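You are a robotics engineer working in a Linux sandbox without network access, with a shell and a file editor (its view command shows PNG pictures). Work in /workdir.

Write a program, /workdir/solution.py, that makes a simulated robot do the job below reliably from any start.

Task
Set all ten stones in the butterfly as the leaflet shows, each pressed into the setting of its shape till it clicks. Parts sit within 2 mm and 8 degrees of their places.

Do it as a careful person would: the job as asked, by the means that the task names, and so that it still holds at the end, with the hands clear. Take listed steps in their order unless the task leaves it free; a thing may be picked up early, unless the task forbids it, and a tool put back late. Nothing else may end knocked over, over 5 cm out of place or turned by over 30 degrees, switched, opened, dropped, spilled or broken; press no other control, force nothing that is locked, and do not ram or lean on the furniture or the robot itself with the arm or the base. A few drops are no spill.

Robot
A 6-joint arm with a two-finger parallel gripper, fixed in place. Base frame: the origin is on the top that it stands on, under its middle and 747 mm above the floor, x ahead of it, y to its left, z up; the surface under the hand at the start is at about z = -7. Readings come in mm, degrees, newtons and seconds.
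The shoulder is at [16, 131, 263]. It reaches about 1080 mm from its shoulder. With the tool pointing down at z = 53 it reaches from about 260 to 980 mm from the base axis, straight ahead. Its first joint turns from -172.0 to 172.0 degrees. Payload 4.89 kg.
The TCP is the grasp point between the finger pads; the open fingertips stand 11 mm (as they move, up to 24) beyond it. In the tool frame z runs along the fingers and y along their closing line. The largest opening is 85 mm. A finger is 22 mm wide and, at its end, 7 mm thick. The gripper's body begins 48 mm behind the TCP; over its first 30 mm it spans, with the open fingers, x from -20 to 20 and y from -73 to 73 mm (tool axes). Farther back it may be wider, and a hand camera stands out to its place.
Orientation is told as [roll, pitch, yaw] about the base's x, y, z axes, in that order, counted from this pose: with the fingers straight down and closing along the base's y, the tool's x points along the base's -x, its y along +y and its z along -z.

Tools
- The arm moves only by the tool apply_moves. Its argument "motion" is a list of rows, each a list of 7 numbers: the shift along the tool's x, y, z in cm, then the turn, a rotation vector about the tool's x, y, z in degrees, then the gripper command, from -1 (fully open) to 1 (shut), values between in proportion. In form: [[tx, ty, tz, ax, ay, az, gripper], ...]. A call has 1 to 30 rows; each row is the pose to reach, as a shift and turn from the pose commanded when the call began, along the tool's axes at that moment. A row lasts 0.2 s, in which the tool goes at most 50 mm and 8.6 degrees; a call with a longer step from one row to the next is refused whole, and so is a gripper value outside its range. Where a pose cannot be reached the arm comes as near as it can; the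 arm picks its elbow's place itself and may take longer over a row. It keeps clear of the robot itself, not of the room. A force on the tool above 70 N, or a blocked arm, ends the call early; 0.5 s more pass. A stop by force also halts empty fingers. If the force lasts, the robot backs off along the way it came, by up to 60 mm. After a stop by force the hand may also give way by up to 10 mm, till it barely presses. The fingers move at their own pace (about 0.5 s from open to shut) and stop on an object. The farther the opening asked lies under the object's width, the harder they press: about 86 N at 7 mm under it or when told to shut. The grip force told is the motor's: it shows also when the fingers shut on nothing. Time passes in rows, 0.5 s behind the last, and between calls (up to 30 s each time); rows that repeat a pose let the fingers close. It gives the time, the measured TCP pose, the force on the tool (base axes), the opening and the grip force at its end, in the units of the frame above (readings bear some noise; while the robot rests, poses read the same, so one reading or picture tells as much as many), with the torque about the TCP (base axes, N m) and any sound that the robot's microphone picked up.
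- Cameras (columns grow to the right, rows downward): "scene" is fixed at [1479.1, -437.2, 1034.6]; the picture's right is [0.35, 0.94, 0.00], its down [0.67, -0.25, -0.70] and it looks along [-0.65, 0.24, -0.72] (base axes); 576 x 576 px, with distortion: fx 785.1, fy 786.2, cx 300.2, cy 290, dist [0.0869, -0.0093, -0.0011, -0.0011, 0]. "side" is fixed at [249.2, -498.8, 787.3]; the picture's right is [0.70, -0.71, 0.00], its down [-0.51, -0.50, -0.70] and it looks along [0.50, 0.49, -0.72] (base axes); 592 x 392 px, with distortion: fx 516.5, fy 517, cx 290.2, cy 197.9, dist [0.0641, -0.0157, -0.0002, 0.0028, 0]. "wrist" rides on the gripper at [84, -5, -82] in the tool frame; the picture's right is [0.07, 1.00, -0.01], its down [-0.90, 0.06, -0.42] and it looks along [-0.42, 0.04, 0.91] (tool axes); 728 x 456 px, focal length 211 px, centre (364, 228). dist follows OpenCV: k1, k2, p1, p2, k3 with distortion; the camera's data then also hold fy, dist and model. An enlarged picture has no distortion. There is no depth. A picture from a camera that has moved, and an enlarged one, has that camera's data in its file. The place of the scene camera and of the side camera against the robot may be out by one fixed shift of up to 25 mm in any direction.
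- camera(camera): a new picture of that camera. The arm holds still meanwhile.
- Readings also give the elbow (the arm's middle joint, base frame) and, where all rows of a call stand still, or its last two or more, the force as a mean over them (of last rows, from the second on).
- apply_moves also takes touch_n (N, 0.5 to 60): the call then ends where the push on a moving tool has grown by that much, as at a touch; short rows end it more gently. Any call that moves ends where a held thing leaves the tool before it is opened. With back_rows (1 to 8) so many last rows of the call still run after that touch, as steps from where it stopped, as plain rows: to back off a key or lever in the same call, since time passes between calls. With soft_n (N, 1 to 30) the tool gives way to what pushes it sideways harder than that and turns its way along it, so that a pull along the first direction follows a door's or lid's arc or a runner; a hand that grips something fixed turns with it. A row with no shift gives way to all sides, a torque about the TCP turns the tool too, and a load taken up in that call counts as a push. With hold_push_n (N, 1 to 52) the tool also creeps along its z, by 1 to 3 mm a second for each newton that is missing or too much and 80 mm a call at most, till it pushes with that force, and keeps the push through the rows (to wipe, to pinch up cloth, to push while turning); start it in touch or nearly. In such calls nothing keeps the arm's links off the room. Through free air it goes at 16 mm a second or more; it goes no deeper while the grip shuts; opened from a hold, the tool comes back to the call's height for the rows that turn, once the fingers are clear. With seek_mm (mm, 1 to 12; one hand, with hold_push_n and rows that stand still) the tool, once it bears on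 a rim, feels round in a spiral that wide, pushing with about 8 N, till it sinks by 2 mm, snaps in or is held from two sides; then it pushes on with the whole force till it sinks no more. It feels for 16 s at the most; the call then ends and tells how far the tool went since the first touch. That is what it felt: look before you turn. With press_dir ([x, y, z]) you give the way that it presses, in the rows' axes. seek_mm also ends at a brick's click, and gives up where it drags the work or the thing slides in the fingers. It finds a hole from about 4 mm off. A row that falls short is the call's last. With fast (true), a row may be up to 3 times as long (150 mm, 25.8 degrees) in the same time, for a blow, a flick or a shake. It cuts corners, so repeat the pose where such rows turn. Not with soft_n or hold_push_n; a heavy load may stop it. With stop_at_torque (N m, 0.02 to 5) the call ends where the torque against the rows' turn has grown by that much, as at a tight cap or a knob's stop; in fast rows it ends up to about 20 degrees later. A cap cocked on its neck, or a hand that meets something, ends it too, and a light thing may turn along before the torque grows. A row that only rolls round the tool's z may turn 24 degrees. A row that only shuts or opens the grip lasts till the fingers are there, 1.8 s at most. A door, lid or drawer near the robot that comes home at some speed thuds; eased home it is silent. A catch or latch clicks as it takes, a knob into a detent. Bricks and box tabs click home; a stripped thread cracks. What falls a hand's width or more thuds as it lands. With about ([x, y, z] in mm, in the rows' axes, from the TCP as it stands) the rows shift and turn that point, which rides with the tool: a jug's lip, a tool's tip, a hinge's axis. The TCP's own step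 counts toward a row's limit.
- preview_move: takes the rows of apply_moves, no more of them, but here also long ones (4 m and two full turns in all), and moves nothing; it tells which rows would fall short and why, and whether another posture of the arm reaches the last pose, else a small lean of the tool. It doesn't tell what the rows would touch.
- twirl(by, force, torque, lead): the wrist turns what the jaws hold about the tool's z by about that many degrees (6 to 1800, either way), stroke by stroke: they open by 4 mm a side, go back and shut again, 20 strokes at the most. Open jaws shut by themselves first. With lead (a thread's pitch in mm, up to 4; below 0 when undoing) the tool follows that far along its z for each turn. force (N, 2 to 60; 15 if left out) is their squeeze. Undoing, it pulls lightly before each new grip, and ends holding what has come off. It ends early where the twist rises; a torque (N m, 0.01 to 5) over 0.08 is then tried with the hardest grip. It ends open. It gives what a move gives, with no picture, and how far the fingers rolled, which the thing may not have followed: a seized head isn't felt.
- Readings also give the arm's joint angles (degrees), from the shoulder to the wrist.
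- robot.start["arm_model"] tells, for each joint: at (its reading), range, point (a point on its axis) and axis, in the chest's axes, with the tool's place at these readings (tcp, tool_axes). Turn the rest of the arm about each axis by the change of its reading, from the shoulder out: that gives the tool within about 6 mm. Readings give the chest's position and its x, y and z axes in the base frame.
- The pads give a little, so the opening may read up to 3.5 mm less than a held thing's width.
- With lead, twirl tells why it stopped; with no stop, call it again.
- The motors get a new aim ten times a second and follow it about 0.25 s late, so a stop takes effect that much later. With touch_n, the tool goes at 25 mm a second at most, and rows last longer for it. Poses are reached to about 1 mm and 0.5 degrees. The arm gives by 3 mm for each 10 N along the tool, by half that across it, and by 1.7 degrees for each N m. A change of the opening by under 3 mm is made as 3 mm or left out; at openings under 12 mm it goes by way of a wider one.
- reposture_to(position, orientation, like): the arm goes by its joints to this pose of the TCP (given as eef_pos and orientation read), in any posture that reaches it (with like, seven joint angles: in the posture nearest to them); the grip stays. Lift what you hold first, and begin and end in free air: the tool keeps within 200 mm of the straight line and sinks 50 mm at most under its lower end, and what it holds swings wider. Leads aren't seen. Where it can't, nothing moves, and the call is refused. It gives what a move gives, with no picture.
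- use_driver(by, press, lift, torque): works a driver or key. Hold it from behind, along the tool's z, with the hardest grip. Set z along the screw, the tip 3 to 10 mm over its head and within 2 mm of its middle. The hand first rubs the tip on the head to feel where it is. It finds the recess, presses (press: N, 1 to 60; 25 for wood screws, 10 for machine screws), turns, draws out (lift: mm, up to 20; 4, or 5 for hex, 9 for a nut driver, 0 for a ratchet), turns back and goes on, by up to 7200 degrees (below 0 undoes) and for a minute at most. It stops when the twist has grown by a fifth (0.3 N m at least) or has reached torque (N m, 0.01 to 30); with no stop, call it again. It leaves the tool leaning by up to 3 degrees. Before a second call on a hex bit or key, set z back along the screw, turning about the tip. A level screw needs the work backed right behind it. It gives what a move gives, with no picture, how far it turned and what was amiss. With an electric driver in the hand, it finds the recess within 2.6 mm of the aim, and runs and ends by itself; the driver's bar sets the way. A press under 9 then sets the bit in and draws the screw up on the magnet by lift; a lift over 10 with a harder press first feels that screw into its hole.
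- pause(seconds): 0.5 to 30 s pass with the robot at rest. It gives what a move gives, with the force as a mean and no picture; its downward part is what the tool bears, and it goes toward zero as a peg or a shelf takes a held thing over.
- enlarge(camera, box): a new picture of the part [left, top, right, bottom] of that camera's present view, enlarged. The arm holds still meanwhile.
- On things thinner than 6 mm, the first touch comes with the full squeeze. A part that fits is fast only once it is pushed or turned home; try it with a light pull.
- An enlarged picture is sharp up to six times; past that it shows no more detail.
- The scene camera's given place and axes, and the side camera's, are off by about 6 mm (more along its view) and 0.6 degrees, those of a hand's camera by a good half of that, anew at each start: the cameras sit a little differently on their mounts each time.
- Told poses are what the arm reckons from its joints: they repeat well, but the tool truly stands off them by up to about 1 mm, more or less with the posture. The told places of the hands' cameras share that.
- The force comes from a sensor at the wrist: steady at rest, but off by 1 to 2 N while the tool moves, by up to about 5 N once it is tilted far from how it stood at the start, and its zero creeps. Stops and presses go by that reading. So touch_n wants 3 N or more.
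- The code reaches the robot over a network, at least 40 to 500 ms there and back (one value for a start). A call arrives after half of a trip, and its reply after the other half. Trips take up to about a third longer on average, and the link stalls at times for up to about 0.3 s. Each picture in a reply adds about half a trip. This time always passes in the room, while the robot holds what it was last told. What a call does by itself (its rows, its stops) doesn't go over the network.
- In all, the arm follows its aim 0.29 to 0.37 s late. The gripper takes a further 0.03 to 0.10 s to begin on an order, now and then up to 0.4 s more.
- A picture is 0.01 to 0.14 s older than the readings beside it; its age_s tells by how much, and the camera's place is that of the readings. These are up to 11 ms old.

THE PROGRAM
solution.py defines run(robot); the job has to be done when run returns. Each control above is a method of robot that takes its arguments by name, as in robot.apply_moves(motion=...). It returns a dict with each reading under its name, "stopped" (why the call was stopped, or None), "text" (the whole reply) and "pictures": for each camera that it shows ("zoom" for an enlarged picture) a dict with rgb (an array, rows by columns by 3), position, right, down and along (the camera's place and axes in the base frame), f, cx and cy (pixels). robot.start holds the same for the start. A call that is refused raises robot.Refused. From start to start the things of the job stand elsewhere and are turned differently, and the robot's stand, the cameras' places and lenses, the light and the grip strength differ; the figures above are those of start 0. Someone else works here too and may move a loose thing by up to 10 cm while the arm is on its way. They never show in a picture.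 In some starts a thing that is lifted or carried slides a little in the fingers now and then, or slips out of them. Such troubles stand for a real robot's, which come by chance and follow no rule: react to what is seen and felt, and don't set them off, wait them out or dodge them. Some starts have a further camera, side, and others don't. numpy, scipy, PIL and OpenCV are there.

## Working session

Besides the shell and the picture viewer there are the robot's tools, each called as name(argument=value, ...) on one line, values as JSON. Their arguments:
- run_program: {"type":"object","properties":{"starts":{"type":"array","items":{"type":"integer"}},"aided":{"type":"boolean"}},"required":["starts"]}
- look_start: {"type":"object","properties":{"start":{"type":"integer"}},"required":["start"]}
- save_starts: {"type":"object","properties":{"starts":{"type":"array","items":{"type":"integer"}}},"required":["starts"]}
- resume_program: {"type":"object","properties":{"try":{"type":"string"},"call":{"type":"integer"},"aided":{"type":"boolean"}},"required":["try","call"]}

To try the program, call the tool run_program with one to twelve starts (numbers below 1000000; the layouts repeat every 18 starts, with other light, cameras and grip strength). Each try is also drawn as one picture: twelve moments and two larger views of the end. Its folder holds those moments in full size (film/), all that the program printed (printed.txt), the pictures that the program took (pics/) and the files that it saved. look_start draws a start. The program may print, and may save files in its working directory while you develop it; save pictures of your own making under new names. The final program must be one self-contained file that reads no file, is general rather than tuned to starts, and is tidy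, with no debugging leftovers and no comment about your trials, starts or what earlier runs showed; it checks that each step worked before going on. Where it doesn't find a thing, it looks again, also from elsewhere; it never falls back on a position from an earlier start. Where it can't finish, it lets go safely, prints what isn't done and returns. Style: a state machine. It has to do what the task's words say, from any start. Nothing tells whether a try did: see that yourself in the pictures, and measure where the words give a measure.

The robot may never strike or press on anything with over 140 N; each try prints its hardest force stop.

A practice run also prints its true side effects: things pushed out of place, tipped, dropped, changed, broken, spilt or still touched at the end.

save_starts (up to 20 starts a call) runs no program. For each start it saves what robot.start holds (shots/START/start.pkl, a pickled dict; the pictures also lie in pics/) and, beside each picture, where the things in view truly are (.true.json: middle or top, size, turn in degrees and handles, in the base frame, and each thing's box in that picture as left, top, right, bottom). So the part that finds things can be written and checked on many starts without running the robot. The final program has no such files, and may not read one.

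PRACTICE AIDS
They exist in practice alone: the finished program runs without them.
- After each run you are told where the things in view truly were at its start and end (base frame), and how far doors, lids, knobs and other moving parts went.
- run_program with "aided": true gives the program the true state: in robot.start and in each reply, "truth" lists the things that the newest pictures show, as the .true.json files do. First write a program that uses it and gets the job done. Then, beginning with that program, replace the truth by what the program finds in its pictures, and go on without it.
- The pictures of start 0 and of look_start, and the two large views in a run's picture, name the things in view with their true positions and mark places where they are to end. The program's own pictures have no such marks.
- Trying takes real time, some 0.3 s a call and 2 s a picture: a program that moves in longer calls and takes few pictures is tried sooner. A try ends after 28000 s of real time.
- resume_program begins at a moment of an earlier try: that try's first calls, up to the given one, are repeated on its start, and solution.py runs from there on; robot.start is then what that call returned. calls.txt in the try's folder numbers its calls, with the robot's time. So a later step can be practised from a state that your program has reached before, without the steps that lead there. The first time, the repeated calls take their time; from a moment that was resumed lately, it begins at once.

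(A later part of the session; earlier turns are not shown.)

View /workdir/dev/scenes0.png

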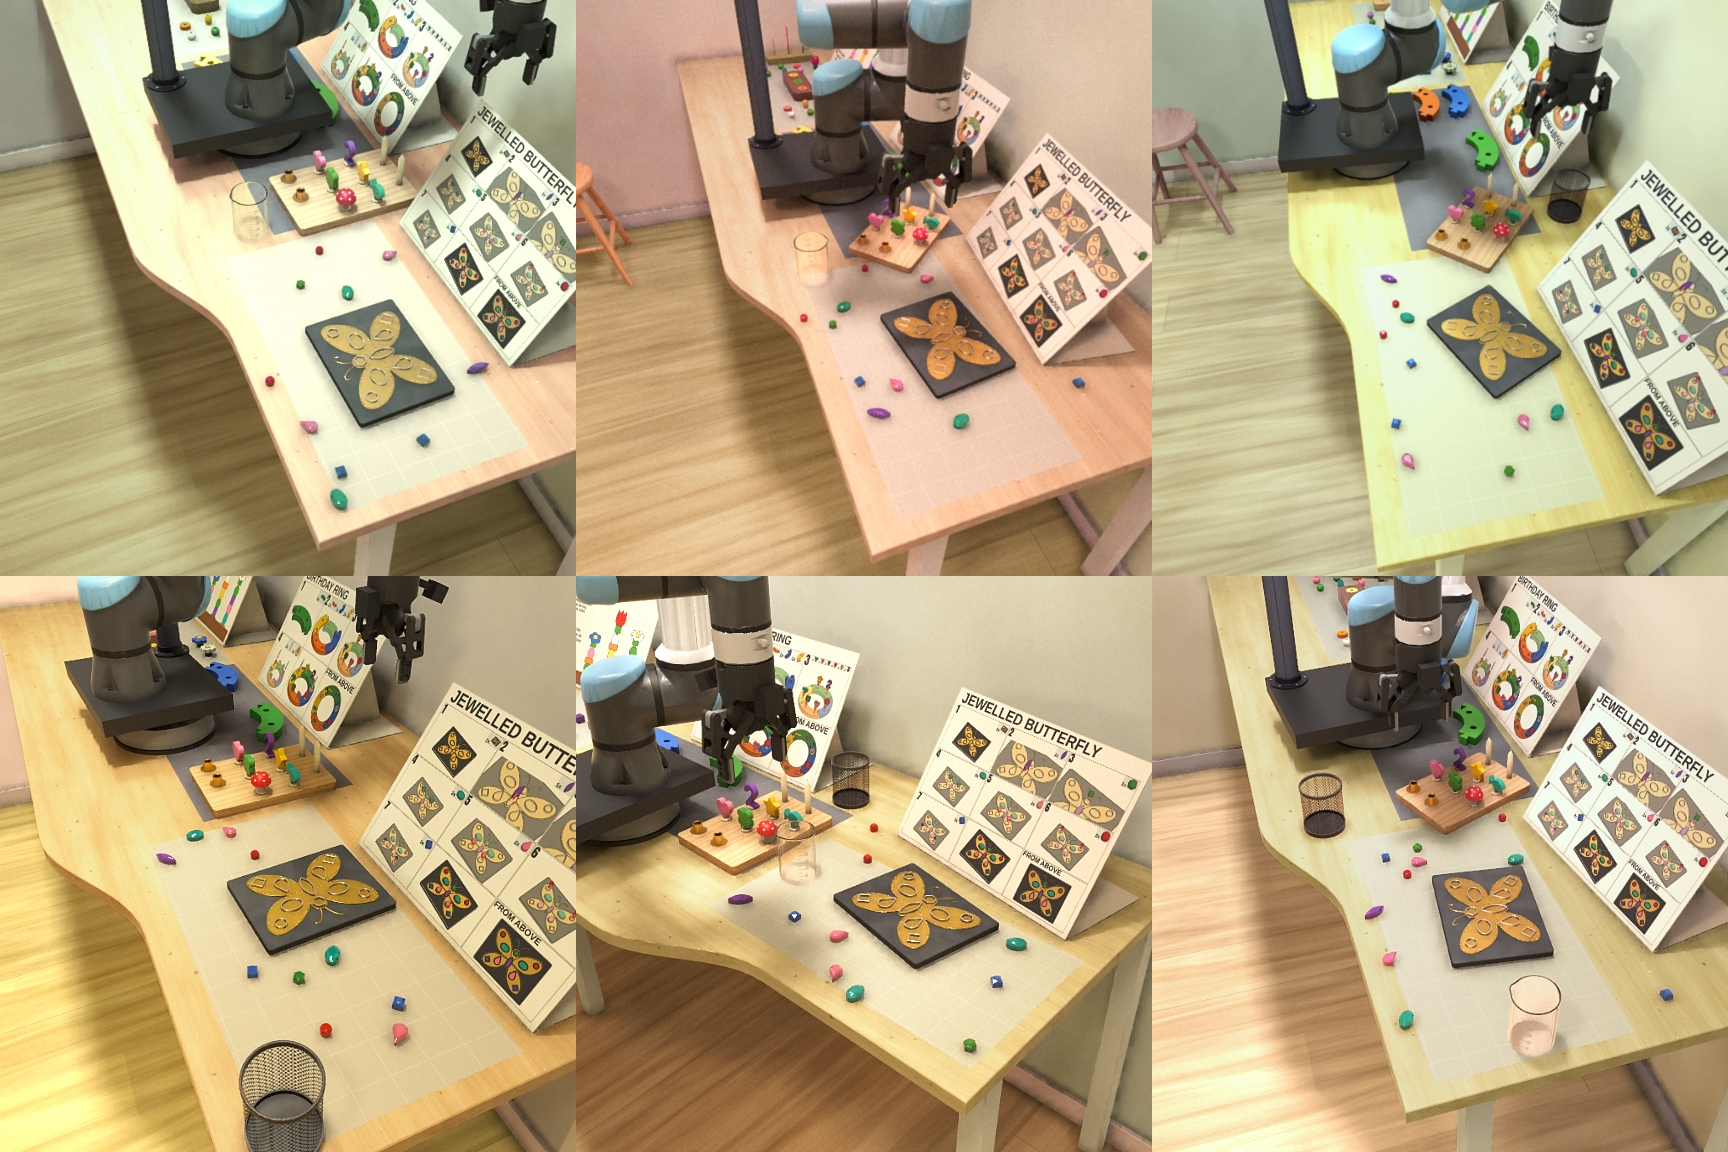

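View /workdir/dev/scenes1.png

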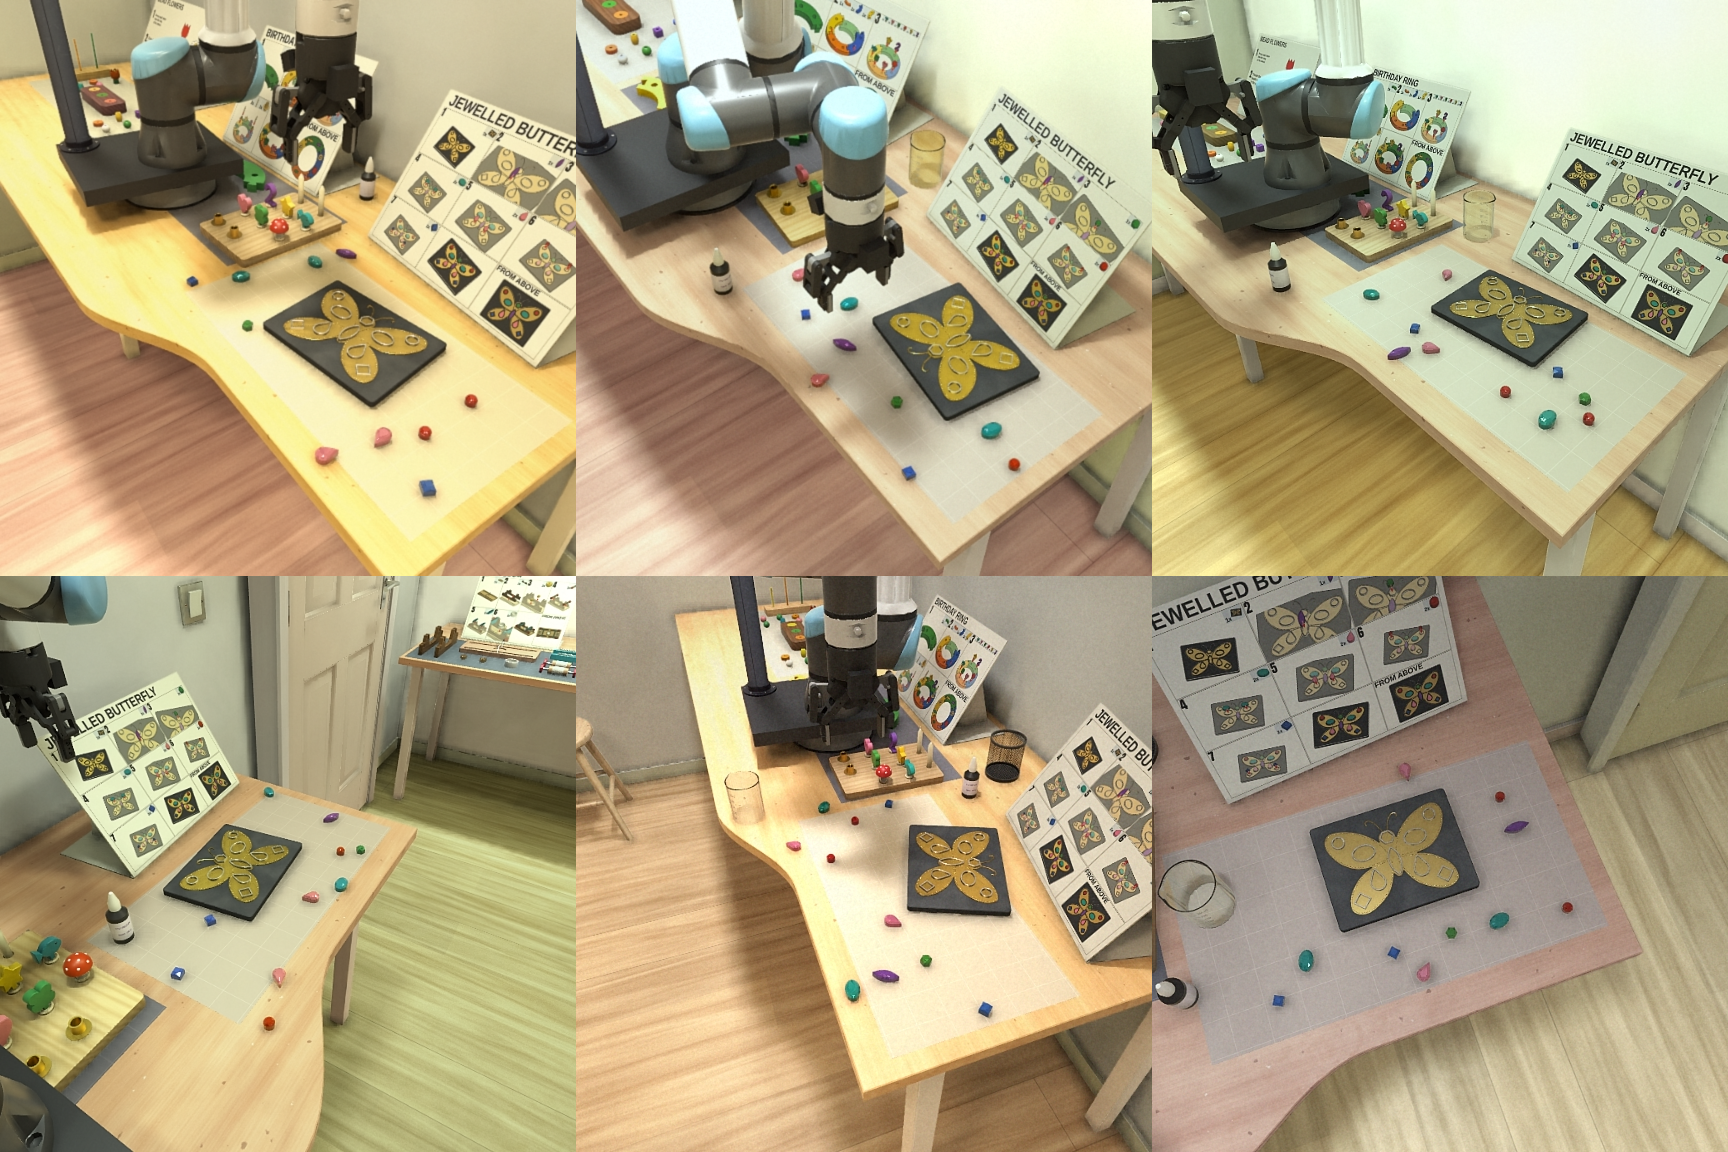

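View /workdir/dev/scenes2.png

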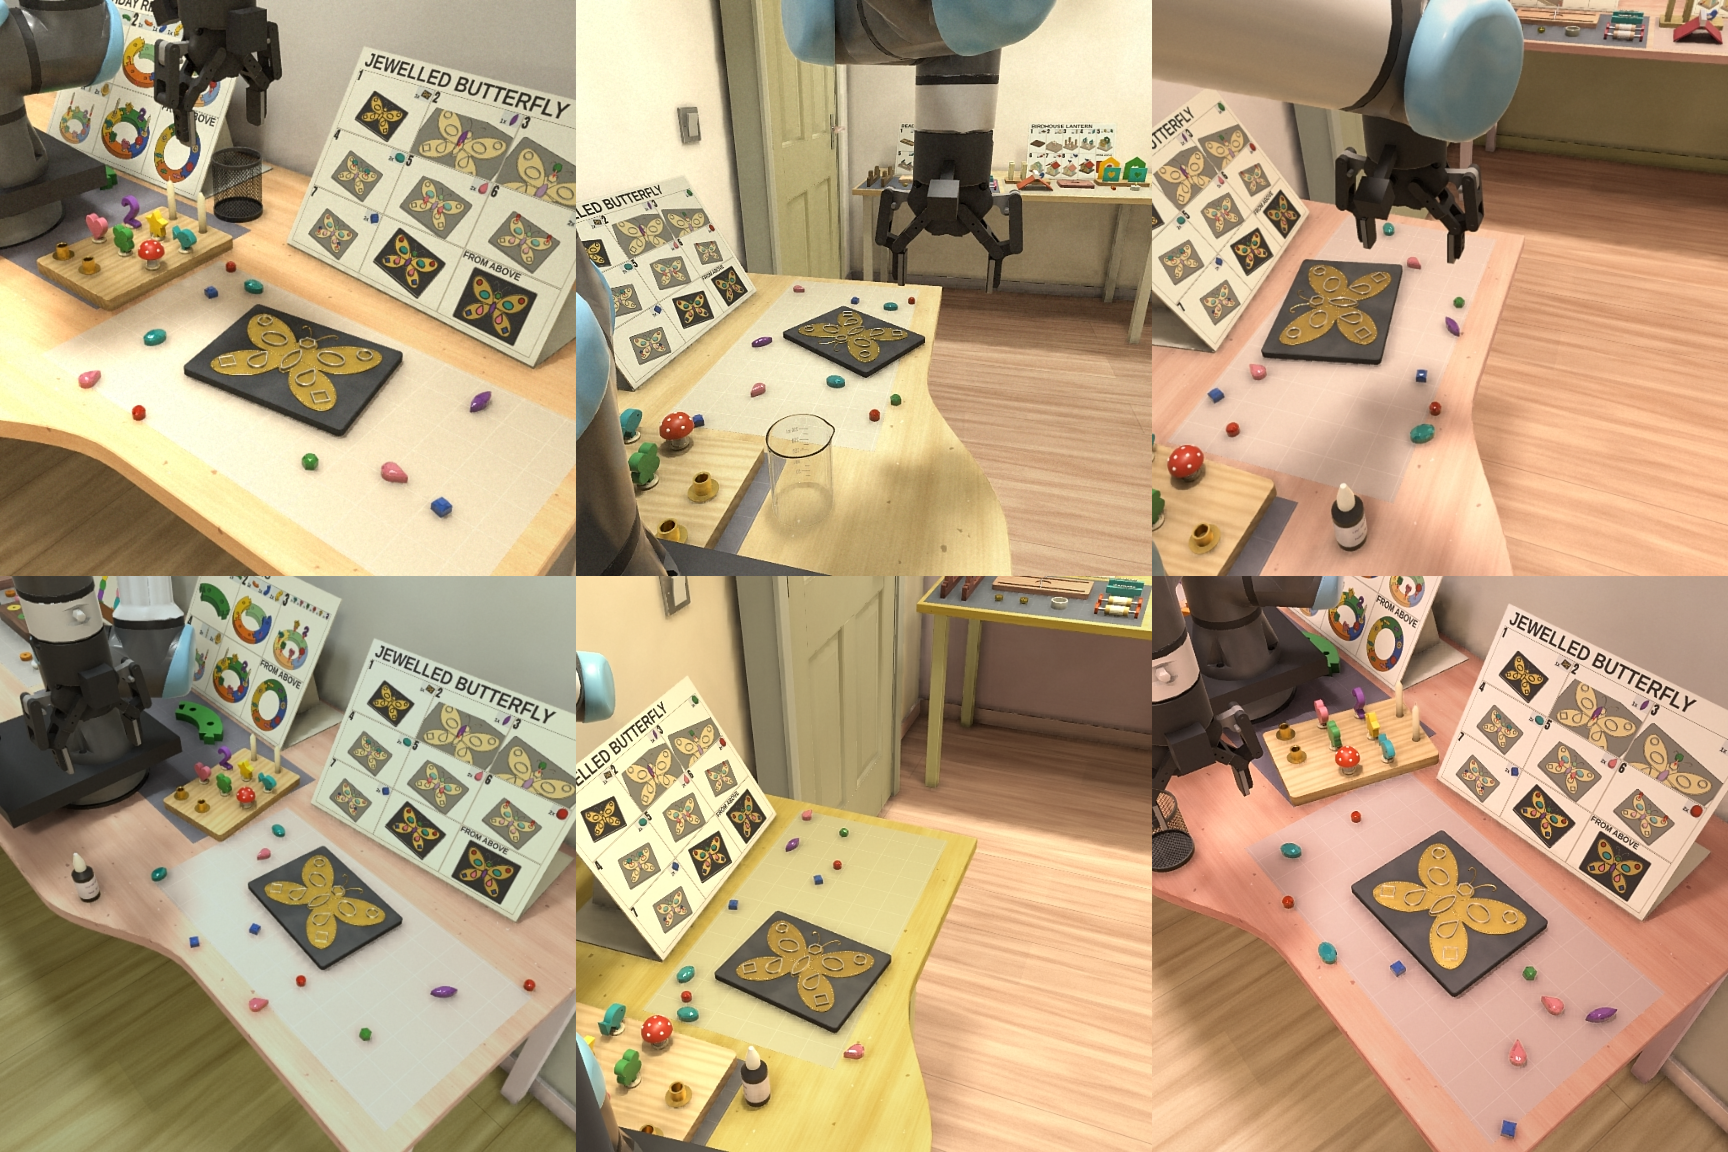

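```bash
cd /workdir && grep -E '^[0-9]|stone|plaque' dev/all.txt | awk '/^[0-9]/{printf "\n%s: ", $1; next} {gsub(/\.0/,""); gsub(/ stone/,""); sub(/^ +/,""); sub(/ \[[^\[]*$/,""); printf "%s; ", $0}' | sed 's/, /,/g'; echo; tail -50 dev/all.txt | grep -v stone | cut -c1-130
```

```text
0: butterfly plaque [727,-20,3] [222,172,21] -177 0; long [801,130,0] [15,40,14] -180 0; hexagon [515,-77,0] [18,16,14] 95 0; oval [944,-179,0] [32,22,14] -170 0; oval [564,-5,0] [32,22,14] -10 0; drop [811,-174,0] [20,30,14] 134 0; drop [500,110,0] [20,30,14] 4 0; round [441,-12,0] [16,16,14] -83 0; round [706,-203,0] [16,16,14] 107 0; square [896,-18,0] [21,21,14] 149 0; square [903,-158,0] [21,21,14] -48 0; 
1: butterfly plaque [642,63,6] [221,171,21] 10 0; long [766,-107,3] [15,40,14] -24 0; hexagon [542,-135,3] [18,16,14] -12 0; oval [817,20,3] [32,22,14] -65 0; oval [498,-101,3] [32,22,14] -71 0; drop [716,-61,3] [20,30,14] 121 0; drop [460,97,3] [20,30,14] -5 0; round [388,-25,3] [16,16,14] 83 0; round [508,-187,3] [16,16,14] -91 0; square [693,-120,3] [21,21,14] -117 0; square [798,253,3] [21,21,14] 140 0; 
2: butterfly plaque [658,191,7] [212,164,20] 28 0; long [473,7,4] [15,39,14] -30 0; hexagon [920,160,4] [17,15,14] 142 0; oval [831,266,4] [31,21,14] -37 0; oval [584,35,4] [31,21,14] -117 0; drop [841,206,4] [19,29,14] -80 0; drop [882,3,4] [19,29,14] -59 0; round [619,-16,4] [15,15,14] -127 0; round [545,15,4] [15,15,14] 174 0; square [694,30,4] [20,20,14] -18 0; square [811,-11,4] [20,20,14] -156 0; 
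3: butterfly plaque [-17,646,1] [209,162,20] -1 0; long [148,457,-2] [14,38,13] 36 0; hexagon [73,779,-2] [17,15,13] -124 0; oval [14,766,-2] [30,21,13] 46 0; oval [83,418,-2] [30,21,13] 170 0; drop [8,910,-2] [19,28,13] -54 0; drop [28,435,-2] [19,28,13] -154 0; round [82,864,-2] [15,15,13] 15 0; round [15,516,-2] [15,15,13] -137 0; square [122,741,-2] [20,20,13] 22 0; square [-18,873,-2] [20,20,13] 86 0; 
4: butterfly plaque [666,141,1] [236,183,22] -12 0; long [414,-35,-2] [16,43,15] 141 0; hexagon [924,-49,-2] [19,17,15] -162 0; oval [846,186,-2] [34,24,15] -147 0; oval [732,-79,-2] [34,24,15] -88 0; drop [678,-66,-2] [21,32,15] -150 0; drop [616,7,-2] [21,32,15] -30 0; round [420,312,-2] [17,17,15] -168 0; round [491,215,-2] [17,17,15] -10 0; square [522,-5,-2] [22,22,15] 45 0; square [875,87,-2] [22,22,15] 5 0; 
5: butterfly plaque [689,-28,9] [218,168,20] 167 0; long [608,-208,5] [15,40,14] -163 0; hexagon [474,-76,5] [18,15,14] 8 0; oval [845,-239,5] [32,22,14] 143 0; oval [576,80,5] [32,22,14] 88 0; drop [513,-88,5] [20,29,14] -24 0; drop [718,-219,5] [20,29,14] 28 0; round [537,-121,5] [16,16,14] -100 0; round [451,113,5] [16,16,14] -75 0; square [478,-141,5] [20,20,14] -52 0; square [954,148,5] [20,20,14] 132 0; 
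6: butterfly plaque [670,75,8] [238,184,22] 14 0; long [457,206,4] [16,43,15] -54 0; hexagon [563,-62,4] [19,17,15] -99 0; oval [452,137,4] [35,24,15] 11 0; oval [429,-11,4] [35,24,15] 72 0; drop [845,-84,4] [22,32,15] -12 0; drop [857,-6,4] [22,32,15] -161 0; round [864,145,4] [17,17,15] -52 0; round [878,50,4] [17,17,15] 130 0; square [944,-2,4] [22,22,15] 23 0; square [401,-97,4] [22,22,15] -124 0; 
7: butterfly plaque [649,143,3] [235,182,22] 175 0; long [543,-3,0] [16,43,15] 123 0; hexagon [687,0,0] [19,17,15] 120 0; oval [470,55,0] [34,24,15] -98 0; oval [809,89,0] [34,24,15] 82 0; drop [358,22,0] [21,32,15] 17 0; drop [581,-75,0] [21,32,15] -10 0; round [873,77,0] [17,17,15] 61 0; round [343,173,0] [17,17,15] -173 0; square [798,-60,0] [22,22,15] 37 0; square [448,-21,0] [22,22,15] 21 0; 
8: butterfly plaque [650,94,4] [226,174,21] 8 0; long [610,-119,1] [16,41,14] -11 0; hexagon [868,30,1] [18,16,14] 20 0; oval [439,-61,1] [33,23,14] 32 0; oval [859,-42,1] [33,23,14] 100 0; drop [634,-72,1] [21,30,14] -58 0; drop [480,92,1] [21,30,14] -140 0; round [783,-49,1] [16,16,14] -112 0; round [896,3,1] [16,16,14] 160 0; square [806,43,1] [21,21,14] -2 0; square [575,-60,1] [21,21,14] 84 0; 
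9: butterfly plaque [632,137,11] [235,182,22] 10 0; long [887,69,7] [16,43,15] 65 0; hexagon [816,-39,7] [19,17,15] -81 0; oval [699,-57,7] [34,24,15] -172 0; oval [905,251,7] [34,24,15] -125 0; drop [456,-80,7] [21,32,15] 127 0; drop [637,-27,7] [21,32,15] 40 0; round [383,-112,7] [17,17,15] 157 0; round [789,-7,7] [17,17,15] -99 0; square [494,89,7] [22,22,15] 18 0; square [380,56,7] [22,22,15] 61 0; 
10: butterfly plaque [606,108,8] [236,182,22] -20 0; long [808,-96,4] [16,43,15] -28 0; hexagon [798,-25,4] [19,17,15] 76 0; oval [343,-95,4] [34,24,15] -40 0; oval [818,-153,4] [34,24,15] -8 0; drop [705,-51,4] [21,32,15] -44 0; drop [454,-183,4] [21,32,15] 149 0; round [513,-118,4] [17,17,15] 173 0; round [410,-42,4] [17,17,15] 2 0; square [372,47,4] [22,22,15] -166 0; square [905,29,4] [22,22,15] -93 0; 
11: butterfly plaque [714,-6,7] [208,161,19] -3 0; long [898,-29,4] [14,38,13] -94 0; hexagon [748,-139,4] [17,15,13] -83 0; oval [548,-99,4] [30,21,13] -114 0; oval [816,-149,4] [30,21,13] 8 0; drop [693,-175,4] [19,28,13] -48 0; drop [781,115,4] [19,28,13] 176 0; round [913,-168,4] [15,15,13] -82 0; round [895,24,4] [15,15,13] -78 0; square [663,-135,4] [19,19,13] -4 0; square [496,-136,4] [19,19,13] 16 0; 
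12: butterfly plaque [619,82,8] [211,163,20] 16 0; long [810,187,5] [15,38,13] 1 0; hexagon [747,-19,5] [17,15,13] 103 0; oval [451,164,5] [31,21,13] -172 0; oval [459,-7,5] [31,21,13] 85 0; drop [476,-109,5] [19,29,13] 2 0; drop [816,31,5] [19,29,13] -78 0; round [565,-103,5] [15,15,13] -86 0; round [388,176,5] [15,15,13] 22 0; square [423,111,5] [20,20,13] 122 0; square [874,30,5] [20,20,13] 126 0; 
13: butterfly plaque [698,-16,3] [215,166,20] 61 0; long [645,144,0] [15,39,14] -135 0; hexagon [521,-129,0] [18,15,14] 81 0; oval [855,-58,0] [31,22,14] -82 0; oval [549,-27,0] [31,22,14] -97 0; drop [498,85,0] [20,29,14] 74 0; drop [905,169,0] [20,29,14] 169 0; round [478,-106,0] [16,16,14] -144 0; round [896,-97,0] [16,16,14] -3 0; square [868,24,0] [20,20,14] -144 0; square [410,132,0] [20,20,14] -7 0; 
14: butterfly plaque [630,127,6] [233,180,22] 11 0; long [641,-64,2] [16,42,15] 136 0; hexagon [700,-59,2] [19,16,15] -12 0; oval [871,131,2] [34,23,15] -151 0; oval [434,-82,2] [34,23,15] -50 0; drop [470,183,2] [21,31,15] -23 0; drop [780,46,2] [21,31,15] 154 0; round [371,158,2] [17,17,15] -84 0; round [478,-86,2] [17,17,15] 87 0; square [528,-50,2] [22,22,15] 146 0; square [415,212,2] [22,22,15] 18 0; 
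15: butterfly plaque [584,105,2] [217,167,20] -7 0; long [830,118,-1] [15,39,14] 143 0; hexagon [801,-19,-1] [18,15,14] 178 0; oval [395,170,-1] [32,22,14] -4 0; oval [342,-63,-1] [32,22,14] -80 0; drop [426,106,-1] [20,29,14] 180 0; drop [664,-100,-1] [20,29,14] -26 0; round [905,222,-1] [16,16,14] 88 0; round [675,-27,-1] [16,16,14] -164 0; square [551,-16,-1] [20,20,14] 69 0; square [507,-104,-1] [20,20,14] -74 0; 
16: butterfly plaque [531,-88,8] [222,172,21] -106 0; long [837,33,5] [15,40,14] 69 0; hexagon [898,-51,5] [18,16,14] 52 0; oval [474,86,5] [32,22,14] 162 0; oval [399,49,5] [32,22,14] -86 0; drop [940,35,5] [20,30,14] -105 0; drop [391,-206,5] [20,30,14] 34 0; round [431,65,5] [16,16,14] -28 0; round [796,-67,5] [16,16,14] -66 0; square [746,-45,5] [21,21,14] -106 0; square [645,76,5] [21,21,14] -34 0; 
17: butterfly plaque [660,35,5] [231,179,22] 6 0; long [909,100,1] [16,42,15] -20 0; hexagon [811,63,1] [19,16,15] -2 0; oval [437,-103,1] [34,23,15] -143 0; oval [632,-146,1] [34,23,15] -4 0; drop [862,57,1] [21,31,15] 110 0; drop [889,-21,1] [21,31,15] 52 0; round [524,-151,1] [17,17,15] 59 0; round [431,17,1] [17,17,15] 171 0; square [954,-88,1] [22,22,15] -94 0; square [707,-79,1] [22,22,15] -42 0; 
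       resin bottle [304.0, -176.0, 42.0] [34.0, 34.0, 100.0] 109.0 0 [-8.0, 92.0]
       candle cup [261.0, 92.0, 14.0] [30.0, 30.0, 31.0] 8.0 0 [-2.0, 29.0]
       toadstool figure [310.0, 161.0, 25.0] [37.0, 37.0, 53.0] 8.0 0 [-2.0, 51.0]
16 [476.6, 295.1, 250.2] [0.0, 0.0, 0.0] [20.1, 6.9, 0.0, 112.5, 119.4, 90.0, 20.0] [-0.1, 0.0, 262.9]
    scene [-308.9 -401.4  879.8] [ 0.7661  0.1986 -0.6113] 777.3 (576, 576, 3) [ 0.069  -0.019   0.0003 -0.      0.    ]
    wrist [393.6 295.5 336.5] [ 0.3664 -0.0394 -0.9297] 223.5 (456, 728, 3) None
    side [1108.6 -664.2  680.9] [-0.5848  0.568  -0.5791] 513.6 (392, 592, 3) [ 0.0986 -0.0362 -0.0008 -0.0008  0.    ]
       butterfly plaque [531.0, -88.0, 8.0] [222.0, 172.0, 21.0] -106.0 0 [-2.0, 18.0]
       candle [316.0, 196.0, 47.0] [13.0, 13.0, 88.0] -6.0 0 [3.0, 91.0]
       fish figure [337.0, 126.0, 31.0] [44.0, 24.0, 55.0] -6.0 0 [4.0, 59.0]
       leaflet [719.0, 215.0, 135.0] [436.0, 200.0, 276.0] -5.0 0 [-2.0, 273.0]
       candle [241.0, 204.0, 47.0] [13.0, 13.0, 88.0] -6.0 0 [3.0, 91.0]
       star figure [271.0, 134.0, 37.0] [44.0, 24.0, 66.0] -6.0 0 [4.0, 70.0]
17 [552.8, -220.0, 266.7] [-0.1, 0.0, 0.1] [-38.4, 9.6, 0.0, 106.7, 116.3, 90.1, -38.5] [-0.1, -0.1, 263.1]
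    scene [1116.6 -311.6  753.2] [-0.5193  0.3479 -0.7805] 647.1 (576, 576, 3) [0.0125 0.0053 0.0008 0.0004 0.    ]
    wrist [ 475.1 -222.7  349. ] [ 0.4725 -0.0374 -0.8805] 232.1 (456, 728, 3) None
    side [1727.9 -712.1 1052.9] [-0.6646  0.4443 -0.6008] 524.5 (392, 592, 3) [ 0.0404 -0.023  -0.0003  0.0002  0.    ]
       butterfly plaque [660.0, 35.0, 5.0] [231.0, 179.0, 22.0] 6.0 0 [-6.0, 15.0]
       pen pot [329.0, -261.0, 43.0] [80.0, 80.0, 98.0] 60.0 0 [-6.0, 92.0]
       toadstool figure [344.0, 55.0, 30.0] [42.0, 42.0, 60.0] -10.0 0 [0.0, 61.0]
       candle cup [266.0, -3.0, 18.0] [34.0, 34.0, 35.0] -10.0 0 [0.0, 35.0]
```

```bash
cd /workdir && cat > dev/base.py <<'EOF'
import numpy as np, pickle, time
from scipy.spatial.transform import Rotation as Rot
R0 = np.diag([-1.0, 1.0, -1.0])
def tool_R(o):
    return Rot.from_euler('xyz', o, degrees=True).as_matrix() @ R0
class Arm:
    def __init__(s, robot):
        s.r = robot; s.last = robot.start
        s.p = np.array(robot.start['eef_pos'], float); s.R = tool_R(robot.start['orientation']); s.g = -1.0
        s.log = []
    def goto(s, p, o=None, g=None, step=45, ang=8, **kw):
        p = np.array(p, float); R = s.R if o is None else tool_R(o)
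        if g is not None: s.g = g
        while True:
            d = s.R.T @ (p - s.p); rv = Rot.from_matrix(s.R.T @ R).as_rotvec(degrees=True)
            n = max(1, int(np.ceil(max(np.linalg.norm(d) / step, np.linalg.norm(rv) / ang))))
            m = min(n, 30)
            rows = [[*(d * k / n / 10), *(rv * k / n), s.g] for k in range(1, m + 1)]
            t=time.time()
            s.last = s.r.apply_moves(motion=[[float(v) for v in r] for r in rows], **kw)
            s.p = s.p + s.R @ d * m / n; s.R = s.R @ Rot.from_rotvec(rv * m / n, degrees=True).as_matrix()
            print('move', np.round(s.p,1), '%.2f'%(time.time()-t), s.last['text'].replace('\n',' | ').split('| elbow')[0], s.last['stopped'], list(s.last.get('pictures',{})))
            if m == n or s.last['stopped']: return s.last
    def shot(s, tag, cam, box=None):
        t=time.time()
        r = s.r.camera(camera=cam) if box is None else s.r.enlarge(camera=cam, box=[int(v) for v in box])
        pic = list(r['pictures'].values())[0]
        print('shot', tag, '%.2f'%(time.time()-t), pic['rgb'].shape, {k:v for k,v in pic.items() if k!='rgb'}, [k for k in r], r['text'][:400])
        s.log.append(dict(tag=tag, pic=pic, p=s.last['eef_pos'], o=s.last['orientation'], truth=r.get('truth'), box=box))
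        return pic
def proj(pic, P):
    d = np.array(P) - pic['position']; z = d @ pic['along']
    return np.array([pic['cx'] + pic['f'] * (d @ pic['right']) / z, pic['cy'] + pic['f'] * (d @ pic['down']) / z])
EOF
cat dev/base.py > solution.py; cat >> solution.py <<'EOF'
def run(robot):
    a = Arm(robot)
    print([m for m in dir(robot) if not m.startswith('_')])
    print(robot.start.get('truth'))
    a.shot('leaflet', 'side', [15, 40, 265, 275])
    a.shot('plaque', 'scene', [300, 290, 460, 440])
    a.goto([500, 0, 327])
    a.goto([700, -20, 150], [0, 0, 0])
    p = a.shot('w', 'wrist')
    c = proj(p, [727, -20, 10])
    a.shot('w2', 'wrist', [c[0]-150, c[1]-110, c[0]+150, c[1]+110])
    a.shot('w3', 'wrist', [c[0]-60, c[1]-38, c[0]+61, c[1]+38])
    for name, P in [('long',[801,130,0]),('hex',[515,-77,0]),('oval',[564,-5,0]),('drop',[811,-174,0]),('round',[706,-203,0]),('square',[896,-18,0])]:
        a.goto([P[0]-20, P[1]-40*(name=='long'), 70])
        p = a.shot(name+'0', 'wrist')
        c = proj(p, P)
        a.shot(name, 'wrist', [c[0]-40, c[1]-40, c[0]+40, c[1]+40])
    pickle.dump(a.log, open('log.pkl', 'wb'))
EOF
```

```text
(no output)
```

run_program(starts=[0], aided=true)

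```text
start 0: the program ran to its end; ended at 16 s after 25 calls; force stops 0; side effects: none; picture: runs/002_start0/film.png
truly, at the start (base frame, mm): butterfly plaque middle [727.0, -20.0, 3.0], turned -177.0 degrees; long stone middle [801.0, 130.0, 0.0], turned -180.0 degrees; hexagon stone middle [515.0, -77.0, 0.0], turned 95.0 degrees; oval stone middle [944.0, -179.0, 0.0], turned -170.0 degrees; oval stone middle [564.0, -5.0, 0.0], turned -10.0 degrees; drop stone middle [811.0, -174.0, 0.0], turned 134.0 degrees; drop stone middle [500.0, 110.0, 0.0], turned 4.0 degrees; round stone middle [441.0, -12.0, 0.0], turned -83.0 degrees; round stone middle [706.0, -203.0, 0.0], turned 107.0 degrees; square stone middle [896.0, -18.0, 0.0], turned 149.0 degrees; square stone middle [903.0, -158.0, 0.0], turned -48.0 degrees; leaflet middle [615.0, 265.0, 119.0], turned 2.0 degrees; candle middle [325.0, 211.0, 42.0], turned 2.0 degrees; fish figure middle [356.0, 146.0, 26.0], turned 2.0 degrees; toadstool figure middle [359.0, 76.0, 29.0], turned 2.0 degrees; candle middle [251.0, 208.0, 42.0], turned 2.0 degrees
truly, at the end (base frame, mm): butterfly plaque middle [727.0, -20.0, 3.0], turned -177.0 degrees; long stone middle [801.0, 130.0, 0.0], turned -180.0 degrees; hexagon stone middle [515.0, -77.0, 0.0], turned 95.0 degrees; oval stone middle [944.0, -179.0, 0.0], turned -170.0 degrees; oval stone middle [564.0, -5.0, 0.0], turned -10.0 degrees; drop stone middle [811.0, -174.0, 0.0], turned 134.0 degrees; drop stone middle [500.0, 110.0, 0.0], turned 4.0 degrees; round stone middle [441.0, -12.0, 0.0], turned -83.0 degrees; round stone middle [706.0, -203.0, 0.0], turned 107.0 degrees; square stone middle [896.0, -18.0, 0.0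], turned 149.0 degrees; square stone middle [903.0, -158.0, 0.0], turned -48.0 degrees; leaflet middle [615.0, 265.0, 119.0], turned 2.0 degrees
, 'f': 211.1, 'cx': 364.0, 'cy': 228.0, 'age_s': 0.027} ['stopped', 'text', 'taken', 'truth', 'pictures'] taken
shot drop 0.34 (456, 728, 3) {'position': array([ 706.5, -179.1,  151.9]), 'right': array([-0.069 ,  0.9976,  0.0061]), 'down': array([0.9033, 0.06  , 0.4247]), 'along': array([ 0.4233,  0.0349, -0.9053]), 'f': 1203.1, 'cx': 386.8, 'cy': 34.2, 'age_s': 0.057} ['stopped', 'text', '5.70 times; it has an f, cx and cy of its own', 'truth', 'pictures'] 5.70 times; it has an f, cx and cy of its own
move [ 686. -203.   70.] 0.60 clock: 13.9 | eef_pos: [685.8, -203.4, 69.4] | orientation: [0.1, -0.2, 0.0] | wrist_force: [0.2, -0.2, 0.1] | ft_torque: [0.04, 0.04, -0.01] | gripper_width: 85.2 | gripper_force: 0.1 | joint angles: [-29.8, 39.4, 0.0, 96.3, 135.8, 89.9, -29.8]  None []
shot round0 0.38 (456, 728, 3) {'position': array([ 601.6, -208.7,  151.8]), 'right': array([-0.0691,  0.9976,  0.0057]), 'down': array([0.902 , 0.06  , 0.4277]), 'along': array([ 0.4263,  0.0346, -0.9039]), 'f': 211.1, 'cx': 364.0, 'cy': 228.0, 'age_s': 0.039} ['stopped', 'text', 'taken', 'truth', 'pictures'] taken
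shot round 0.35 (456, 728, 3) {'position': array([ 601.8, -208.6,  151.9]), 'right': array([-0.069 ,  0.9976,  0.0055]), 'down': array([0.9025, 0.0601, 0.4266]), 'along': array([ 0.4252,  0.0344, -0.9045]), 'f': 1203.1, 'cx': 381.1, 'cy': 34.2, 'age_s': 0.036} ['stopped', 'text', '5.70 times; it has an f, cx and cy of its own', 'truth', 'pictures'] 5.70 times; it has an f, cx and cy of its own
move [876. -18.  70.] 0.92 clock: 16.2 | eef_pos: [876.2, -17.6, 69.9] | orientation: [0.0, 0.1, 0.0] | wrist_force: [-0.7, -0.8, -0.1] | ft_torque: [0.1, -0.1, -0.01] | gripper_width: 85.2 | gripper_force: 0.0 | joint angles: [-10.7, 57.3, 0.0, 60.1, 117.3, 90.1, -10.7]  None []
shot square0 0.43 (456, 728, 3) {'position': array([791.8, -23.3, 152.5]), 'right': array([-0.0691,  0.9976,  0.0047]), 'down': array([0.9033, 0.0605, 0.4247]), 'along': array([ 0.4234,  0.0336, -0.9054]), 'f': 211.1, 'cx': 364.0, 'cy': 228.0, 'age_s': 0.037} ['stopped', 'text', 'taken', 'truth', 'pictures'] taken
shot square 0.35 (456, 728, 3) {'position': array([791.9, -23.1, 152.4]), 'right': array([-0.0687,  0.9976,  0.005 ]), 'down': array([0.9031, 0.0601, 0.4253]), 'along': array([ 0.424 ,  0.0337, -0.9051]), 'f': 1203.1, 'cx': 386.8, 'cy': 34.2, 'age_s': 0.034} ['stopped', 'text', '5.70 times; it has an f, cx and cy of its own', 'truth', 'pictures'] 5.70 times; it has an f, cx and cy of its own
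```

```bash
cd /workdir && ls -R runs/002_start0 | head -70; head -c 7000 runs/002_start0/printed.txt | cut -c1-900; cat runs/002_start0/calls.txt | head -30
```

```text
runs/002_start0:
calls.txt
film
film.png
log.pkl
pics
printed.txt
solution.py

runs/002_start0/film:
00_0s.png
01_0s.png
02_6s.png
03_6s.png
04_6s.png
05_6s.png
06_12s.png
07_12s.png
08_12s.png
09_12s.png
10_16s.png
11_16s.png

runs/002_start0/pics:
000_scene.json
000_scene.png
000_side.json
000_side.png
000_wrist.json
000_wrist.png
001_zoom.json
001_zoom.png
002_zoom.json
002_zoom.png
005_wrist.json
005_wrist.png
006_zoom.json
006_zoom.png
007_zoom.json
007_zoom.png
010_wrist.json
010_wrist.png
011_zoom.json
011_zoom.png
013_wrist.json
013_wrist.png
014_zoom.json
014_zoom.png
016_wrist.json
016_wrist.png
017_zoom.json
017_zoom.png
020_wrist.json
020_wrist.png
021_zoom.json
021_zoom.png
023_wrist.json
023_wrist.png
024_zoom.json
024_zoom.png
026_wrist.json
026_wrist.png
027_zoom.json
027_zoom.png
['Refused', 'start']
[{'name': 'butterfly plaque', 'centre': [727.0, -20.0, 3.0], 'size': [222.0, 172.0, 21.0], 'yaw': -177.0, 'tilt': 0, 'foot_top_z': [-7.0, 14.0]}, {'name': 'long stone', 'centre': [801.0, 130.0, 0.0], 'size': [15.0, 40.0, 14.0], 'yaw': -180.0, 'tilt': 0, 'foot_top_z': [-7.0, 7.0]}, {'name': 'hexagon stone', 'centre': [515.0, -77.0, 0.0], 'size': [18.0, 16.0, 14.0], 'yaw': 95.0, 'tilt': 0, 'foot_top_z': [-7.0, 7.0]}, {'name': 'oval stone', 'centre': [944.0, -179.0, 0.0], 'size': [32.0, 22.0, 14.0], 'yaw': -170.0, 'tilt': 0, 'foot_top_z': [-7.0, 7.0]}, {'name': 'oval stone', 'centre': [564.0, -5.0, 0.0], 'size': [32.0, 22.0, 14.0], 'yaw': -10.0, 'tilt': 0, 'foot_top_z': [-7.0, 7.0]}, {'name': 'drop stone', 'centre': [811.0, -174.0, 0.0], 'size': [20.0, 30.0, 14.0], 'yaw': 134.0, 'tilt': 0, 'foot_top_z':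 [-7.0, 7.0]}, {'name': 'drop stone', 'centre': [500.0, 110.0, 0.0], 'size': [20.0, 30.0,
shot leaflet 0.44 (393, 592, 3) {'position': array([ 249.2, -498.8,  787.3]), 'right': array([ 0.7034, -0.7108,  0.    ]), 'down': array([-0.509 , -0.5037, -0.698 ]), 'along': array([ 0.4962,  0.491 , -0.7161]), 'f': 867.2, 'cx': 497.6, 'cy': 263.2, 'age_s': 0.093} ['stopped', 'text', '1.68 times; it has an f, cx and cy of its own', 'truth', 'pictures'] 1.68 times; it has an f, cx and cy of its own
shot plaque 0.43 (576, 576, 3) {'position': array([1479.1, -437.2, 1034.6]), 'right': array([0.3484, 0.9374, 0.    ]), 'down': array([ 0.672 , -0.2497, -0.6972]), 'along': array([-0.6535,  0.2429, -0.7169]), 'f': 2835.4, 'cx': 0.5, 'cy': 18.1, 'age_s': 0.079} ['stopped', 'text', '3.61 times; it has an f, cx and cy of its own', 'truth', 'pictures'] 3.61 times; it has an f, cx and cy of its own
move [500.   0. 327.] 0.87 clock: 2.3 | eef_pos: [500.0, -0.7, 326.6] | orientation: [0.3, 0.0, 0.0] | wrist_force: [-0.1, 0.0, -0.3] | ft_torque: [0.0, 0.0, -0.02] | gripper_width: 85.2 | gripper_force: 0.1 | joint angles: [-18.0, -7.5, 0.0, 114.6, 107.1, 89.7, -18.0]  None []
move [700. -20. 150.] 0.75 clock: 4.2 | eef_pos: [700.1, -19.6, 149.6] | orientation: [0.0, 0.2, 0.0] | wrist_force: [-0.6, -0.3, 0.2] | ft_torque: [0.03, -0.09, 0.0] | gripper_width: 85.2 | gripper_force: 0.0 | joint angles: [-13.8, 30.5, 0.0, 96.8, 127.0, 90.1, -13.8]  None []
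shot w 0.42 (456, 728, 3) {'position': array([615.9, -25.4, 232.4]), 'right': array([-0.0688,  0.9976,  0.0048]), 'down': array([0.9041, 0.0603, 0.4232]), 'along': array([ 0.4219,  0.0335, -0.9061]), 'f': 211.1, 'cx': 364.0, 'cy': 228.0, 'age_s': 0.034} ['stopped', 'text', 'taken', 'truth', 'pictures'] taken
shot w2 0.37 (456, 728, 3) {'position': array([615.7, -25.4, 232.4]), 'right': array([-0.0688,  0.9976,  0.0048]), 'down': array([0.9035, 0.0603, 0.4244]), 'along': array([ 0.4231,  0.0336, -0.9055]), 'f': 437.5, 'cx': 370.2, 'cy': 217.6, 'age_s': 0.031} ['stopped', 'text', '2.07 times; it has an f, cx and cy of its own', 'truth', 'pictures'] 2.07 times; it has an f, cx and cy of its own
shot w3 0.37 (456, 728, 3) {'position': array([615.5, -25.2, 232.3]), 'right': array([-0.069 ,  0.9976,  0.0049]), 'down': array([0.9031, 0.0602, 0.4252]), 'along': array([ 0.4238,  0.0338, -0.9051]), 'f': 1266.4, 'cx': 379.0, 'cy': 198.0, 'age_s': 0.048} ['stopped', 'text', '6.00 times; it has an f, cx and cy of its own', 'truth', 'pictures'] 6.00 times; it has an f, cx and cy of its own
move [781.  90.  70.] 0.62 clock: 6.1 | eef_pos: [781.4, 90.7, 69.0] | orientation: [-0.1, 0.2, 0.0] | wrist_force: [0.0, -0.7, 0.3] | ft_torque: [0.09, -0.01, -0.01] | gripper_width: 85.2 | gripper_force: 0.1 | joint angles: [-3.4, 46.5, 0.0, 81.9, 128.3, 90.1, -3.4]  None []
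shot long0 0.56 (456, 728, 3) {'position': array([697. ,  85.7, 151.7]), 'right': array([-0.069 ,  0.9976,  0.0039]), 'down': array([0.9035, 0.0609, 0.4241]), 'along': array([ 0.4228,  0.0328, -0.9056]), 'f': 211.1, 'cx': 364.0, 'cy': 228.0, 'age_s': 0.031} ['stopped', 'text', 'taken', 'truth', 'pictures'] taken
shot long 0.34 (456, 728, 3) {'position': array([696.9,  85.4, 151.7]), 'right': array([-0.069 ,  0.9976,  0.0046]), 'down': array([0.9031, 0.0605, 0.4251]), 'along': array([ 0.4238,  0.0334, -0.9051]), 'f': 1203.1, 'cx': 124.6, 'cy': 17.1, 'age_s': 0.028} ['stopped', 'text', '5.70 times; it has an f, cx and cy of its own', 'truth', 'pictures'] 5.70 times; it has an f, cx and cy of its own
move [495. -77.  70.] 0.97 clock: 8.6 | eef_pos: [494.7, -76.6, 69.9] | orientation: [0.1, -0.2, 0.0] | wrist_force: [0.3, -0.5, -0.8] | ft_torque: [0.07, 0.05, -0.02] | gripper_width: 85.2 | gripper_force: 0.1 | joint angles: [-27.8, 19.9, 0.0, 133.6, 153.6, 89.8, -27.8]  None []
shot hex0 0.48 (456, 728, 3) {'position': array([410.1, -81.9, 152.4]), 'right': array([-0.0694,  0.9976,  0.0064]), 'down': array([0.9018, 0.06  , 0.4279]), 'along': array([ 0.4265,  0.0355, -0.9038]), 'f': 211.1, 'cx': 364.0, 'cy': 228.0, 'age_s': 0.057} ['stopped', 'text', 'taken', 'truth', 'pictures'] taken
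shot hex 0.34 (456, 728, 3) {'position': array([410.3, -81.8, 152.5]), 'right': array([-0.0693,  0.9976,  0.0057]), 'down': array([0.9024, 0.0602, 0.4266]), 'along': array([ 0.4252,  0.0348, -0.9044]), 'f': 1203.1, 'cx': 386.8, 'cy': 34.2, 'age_s': 0.054} ['stopped', 'text', '5.70 times; it has an f, cx and cy of its own', 'truth', 'pictures'] 5.70 times; it has an f, cx and cy of its own
move [544.  -5.  70.] 0.52 clock: 10.0 | eef_pos: [544.4, -4.2, 69.8] | orientation: [-0.2, 0.1, 0.0] | wrist_force: [-0.5, -0.9, 0.8] | ft_torque: [0.12, -0.1, -0.01] | gripper_width: 85.2 | gripper_force: 0.1 | joint angles: [-16.5, 23.7, 0.0, 126.4, 150.1, 90.2, -16.5]  None []
shot oval0 0.38 (456, 728, 3) {'position': array([459.9,  -9.7, 152.4]), 'right': array([-0.0
1 0.1 s enlarge
2 0.2 s enlarge
3 2.3 s apply_moves
4 4.2 s apply_moves
5 4.3 s camera
6 4.4 s enlarge
7 4.6 s enlarge
8 6.1 s apply_moves
9 6.2 s camera
10 6.3 s enlarge
11 8.6 s apply_moves
12 8.7 s camera
13 8.9 s enlarge
14 10.0 s apply_moves
15 10.1 s camera
16 10.2 s enlarge
17 12.3 s apply_moves
18 12.4 s camera
19 12.6 s enlarge
20 13.9 s apply_moves
21 14.0 s camera
22 14.1 s enlarge
23 16.2 s apply_moves
24 16.2 s camera
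25 16.4 s enlarge
```

```bash
cd /workdir && cat > dev/mont.py <<'EOF'
import sys, cv2, numpy as np
def mont(ims, cols, out, scale=1.0):
    h=max(i.shape[0] for i in ims); w=max(i.shape[1] for i in ims)
    rows=(len(ims)+cols-1)//cols
    m=np.zeros((rows*h,cols*w,3),np.uint8)
    for k,i in enumerate(ims):
        if i.ndim==2: i=np.dstack([i]*3)
        m[(k//cols)*h:(k//cols)*h+i.shape[0],(k%cols)*w:(k%cols)*w+i.shape[1]]=i
    if scale!=1: m=cv2.resize(m,None,fx=scale,fy=scale,interpolation=cv2.INTER_AREA if scale<1 else cv2.INTER_CUBIC)
    cv2.imwrite(out,m)
if __name__=='__main__':
    mont([cv2.imread(f) for f in sys.argv[4:]], int(sys.argv[2]), sys.argv[1], float(sys.argv[3]))
EOF
P=runs/002_start0/pics; python3 dev/mont.py dev/m1.png 2 1 $P/001_zoom.png $P/002_zoom.png $P/005_wrist.png $P/006_zoom.png $P/007_zoom.png $P/010_wrist.png;  python3 dev/mont.py dev/m2.png 2 1 $P/0{11,14,17,21,24,27}_zoom.png
```

```text
(no output)
```

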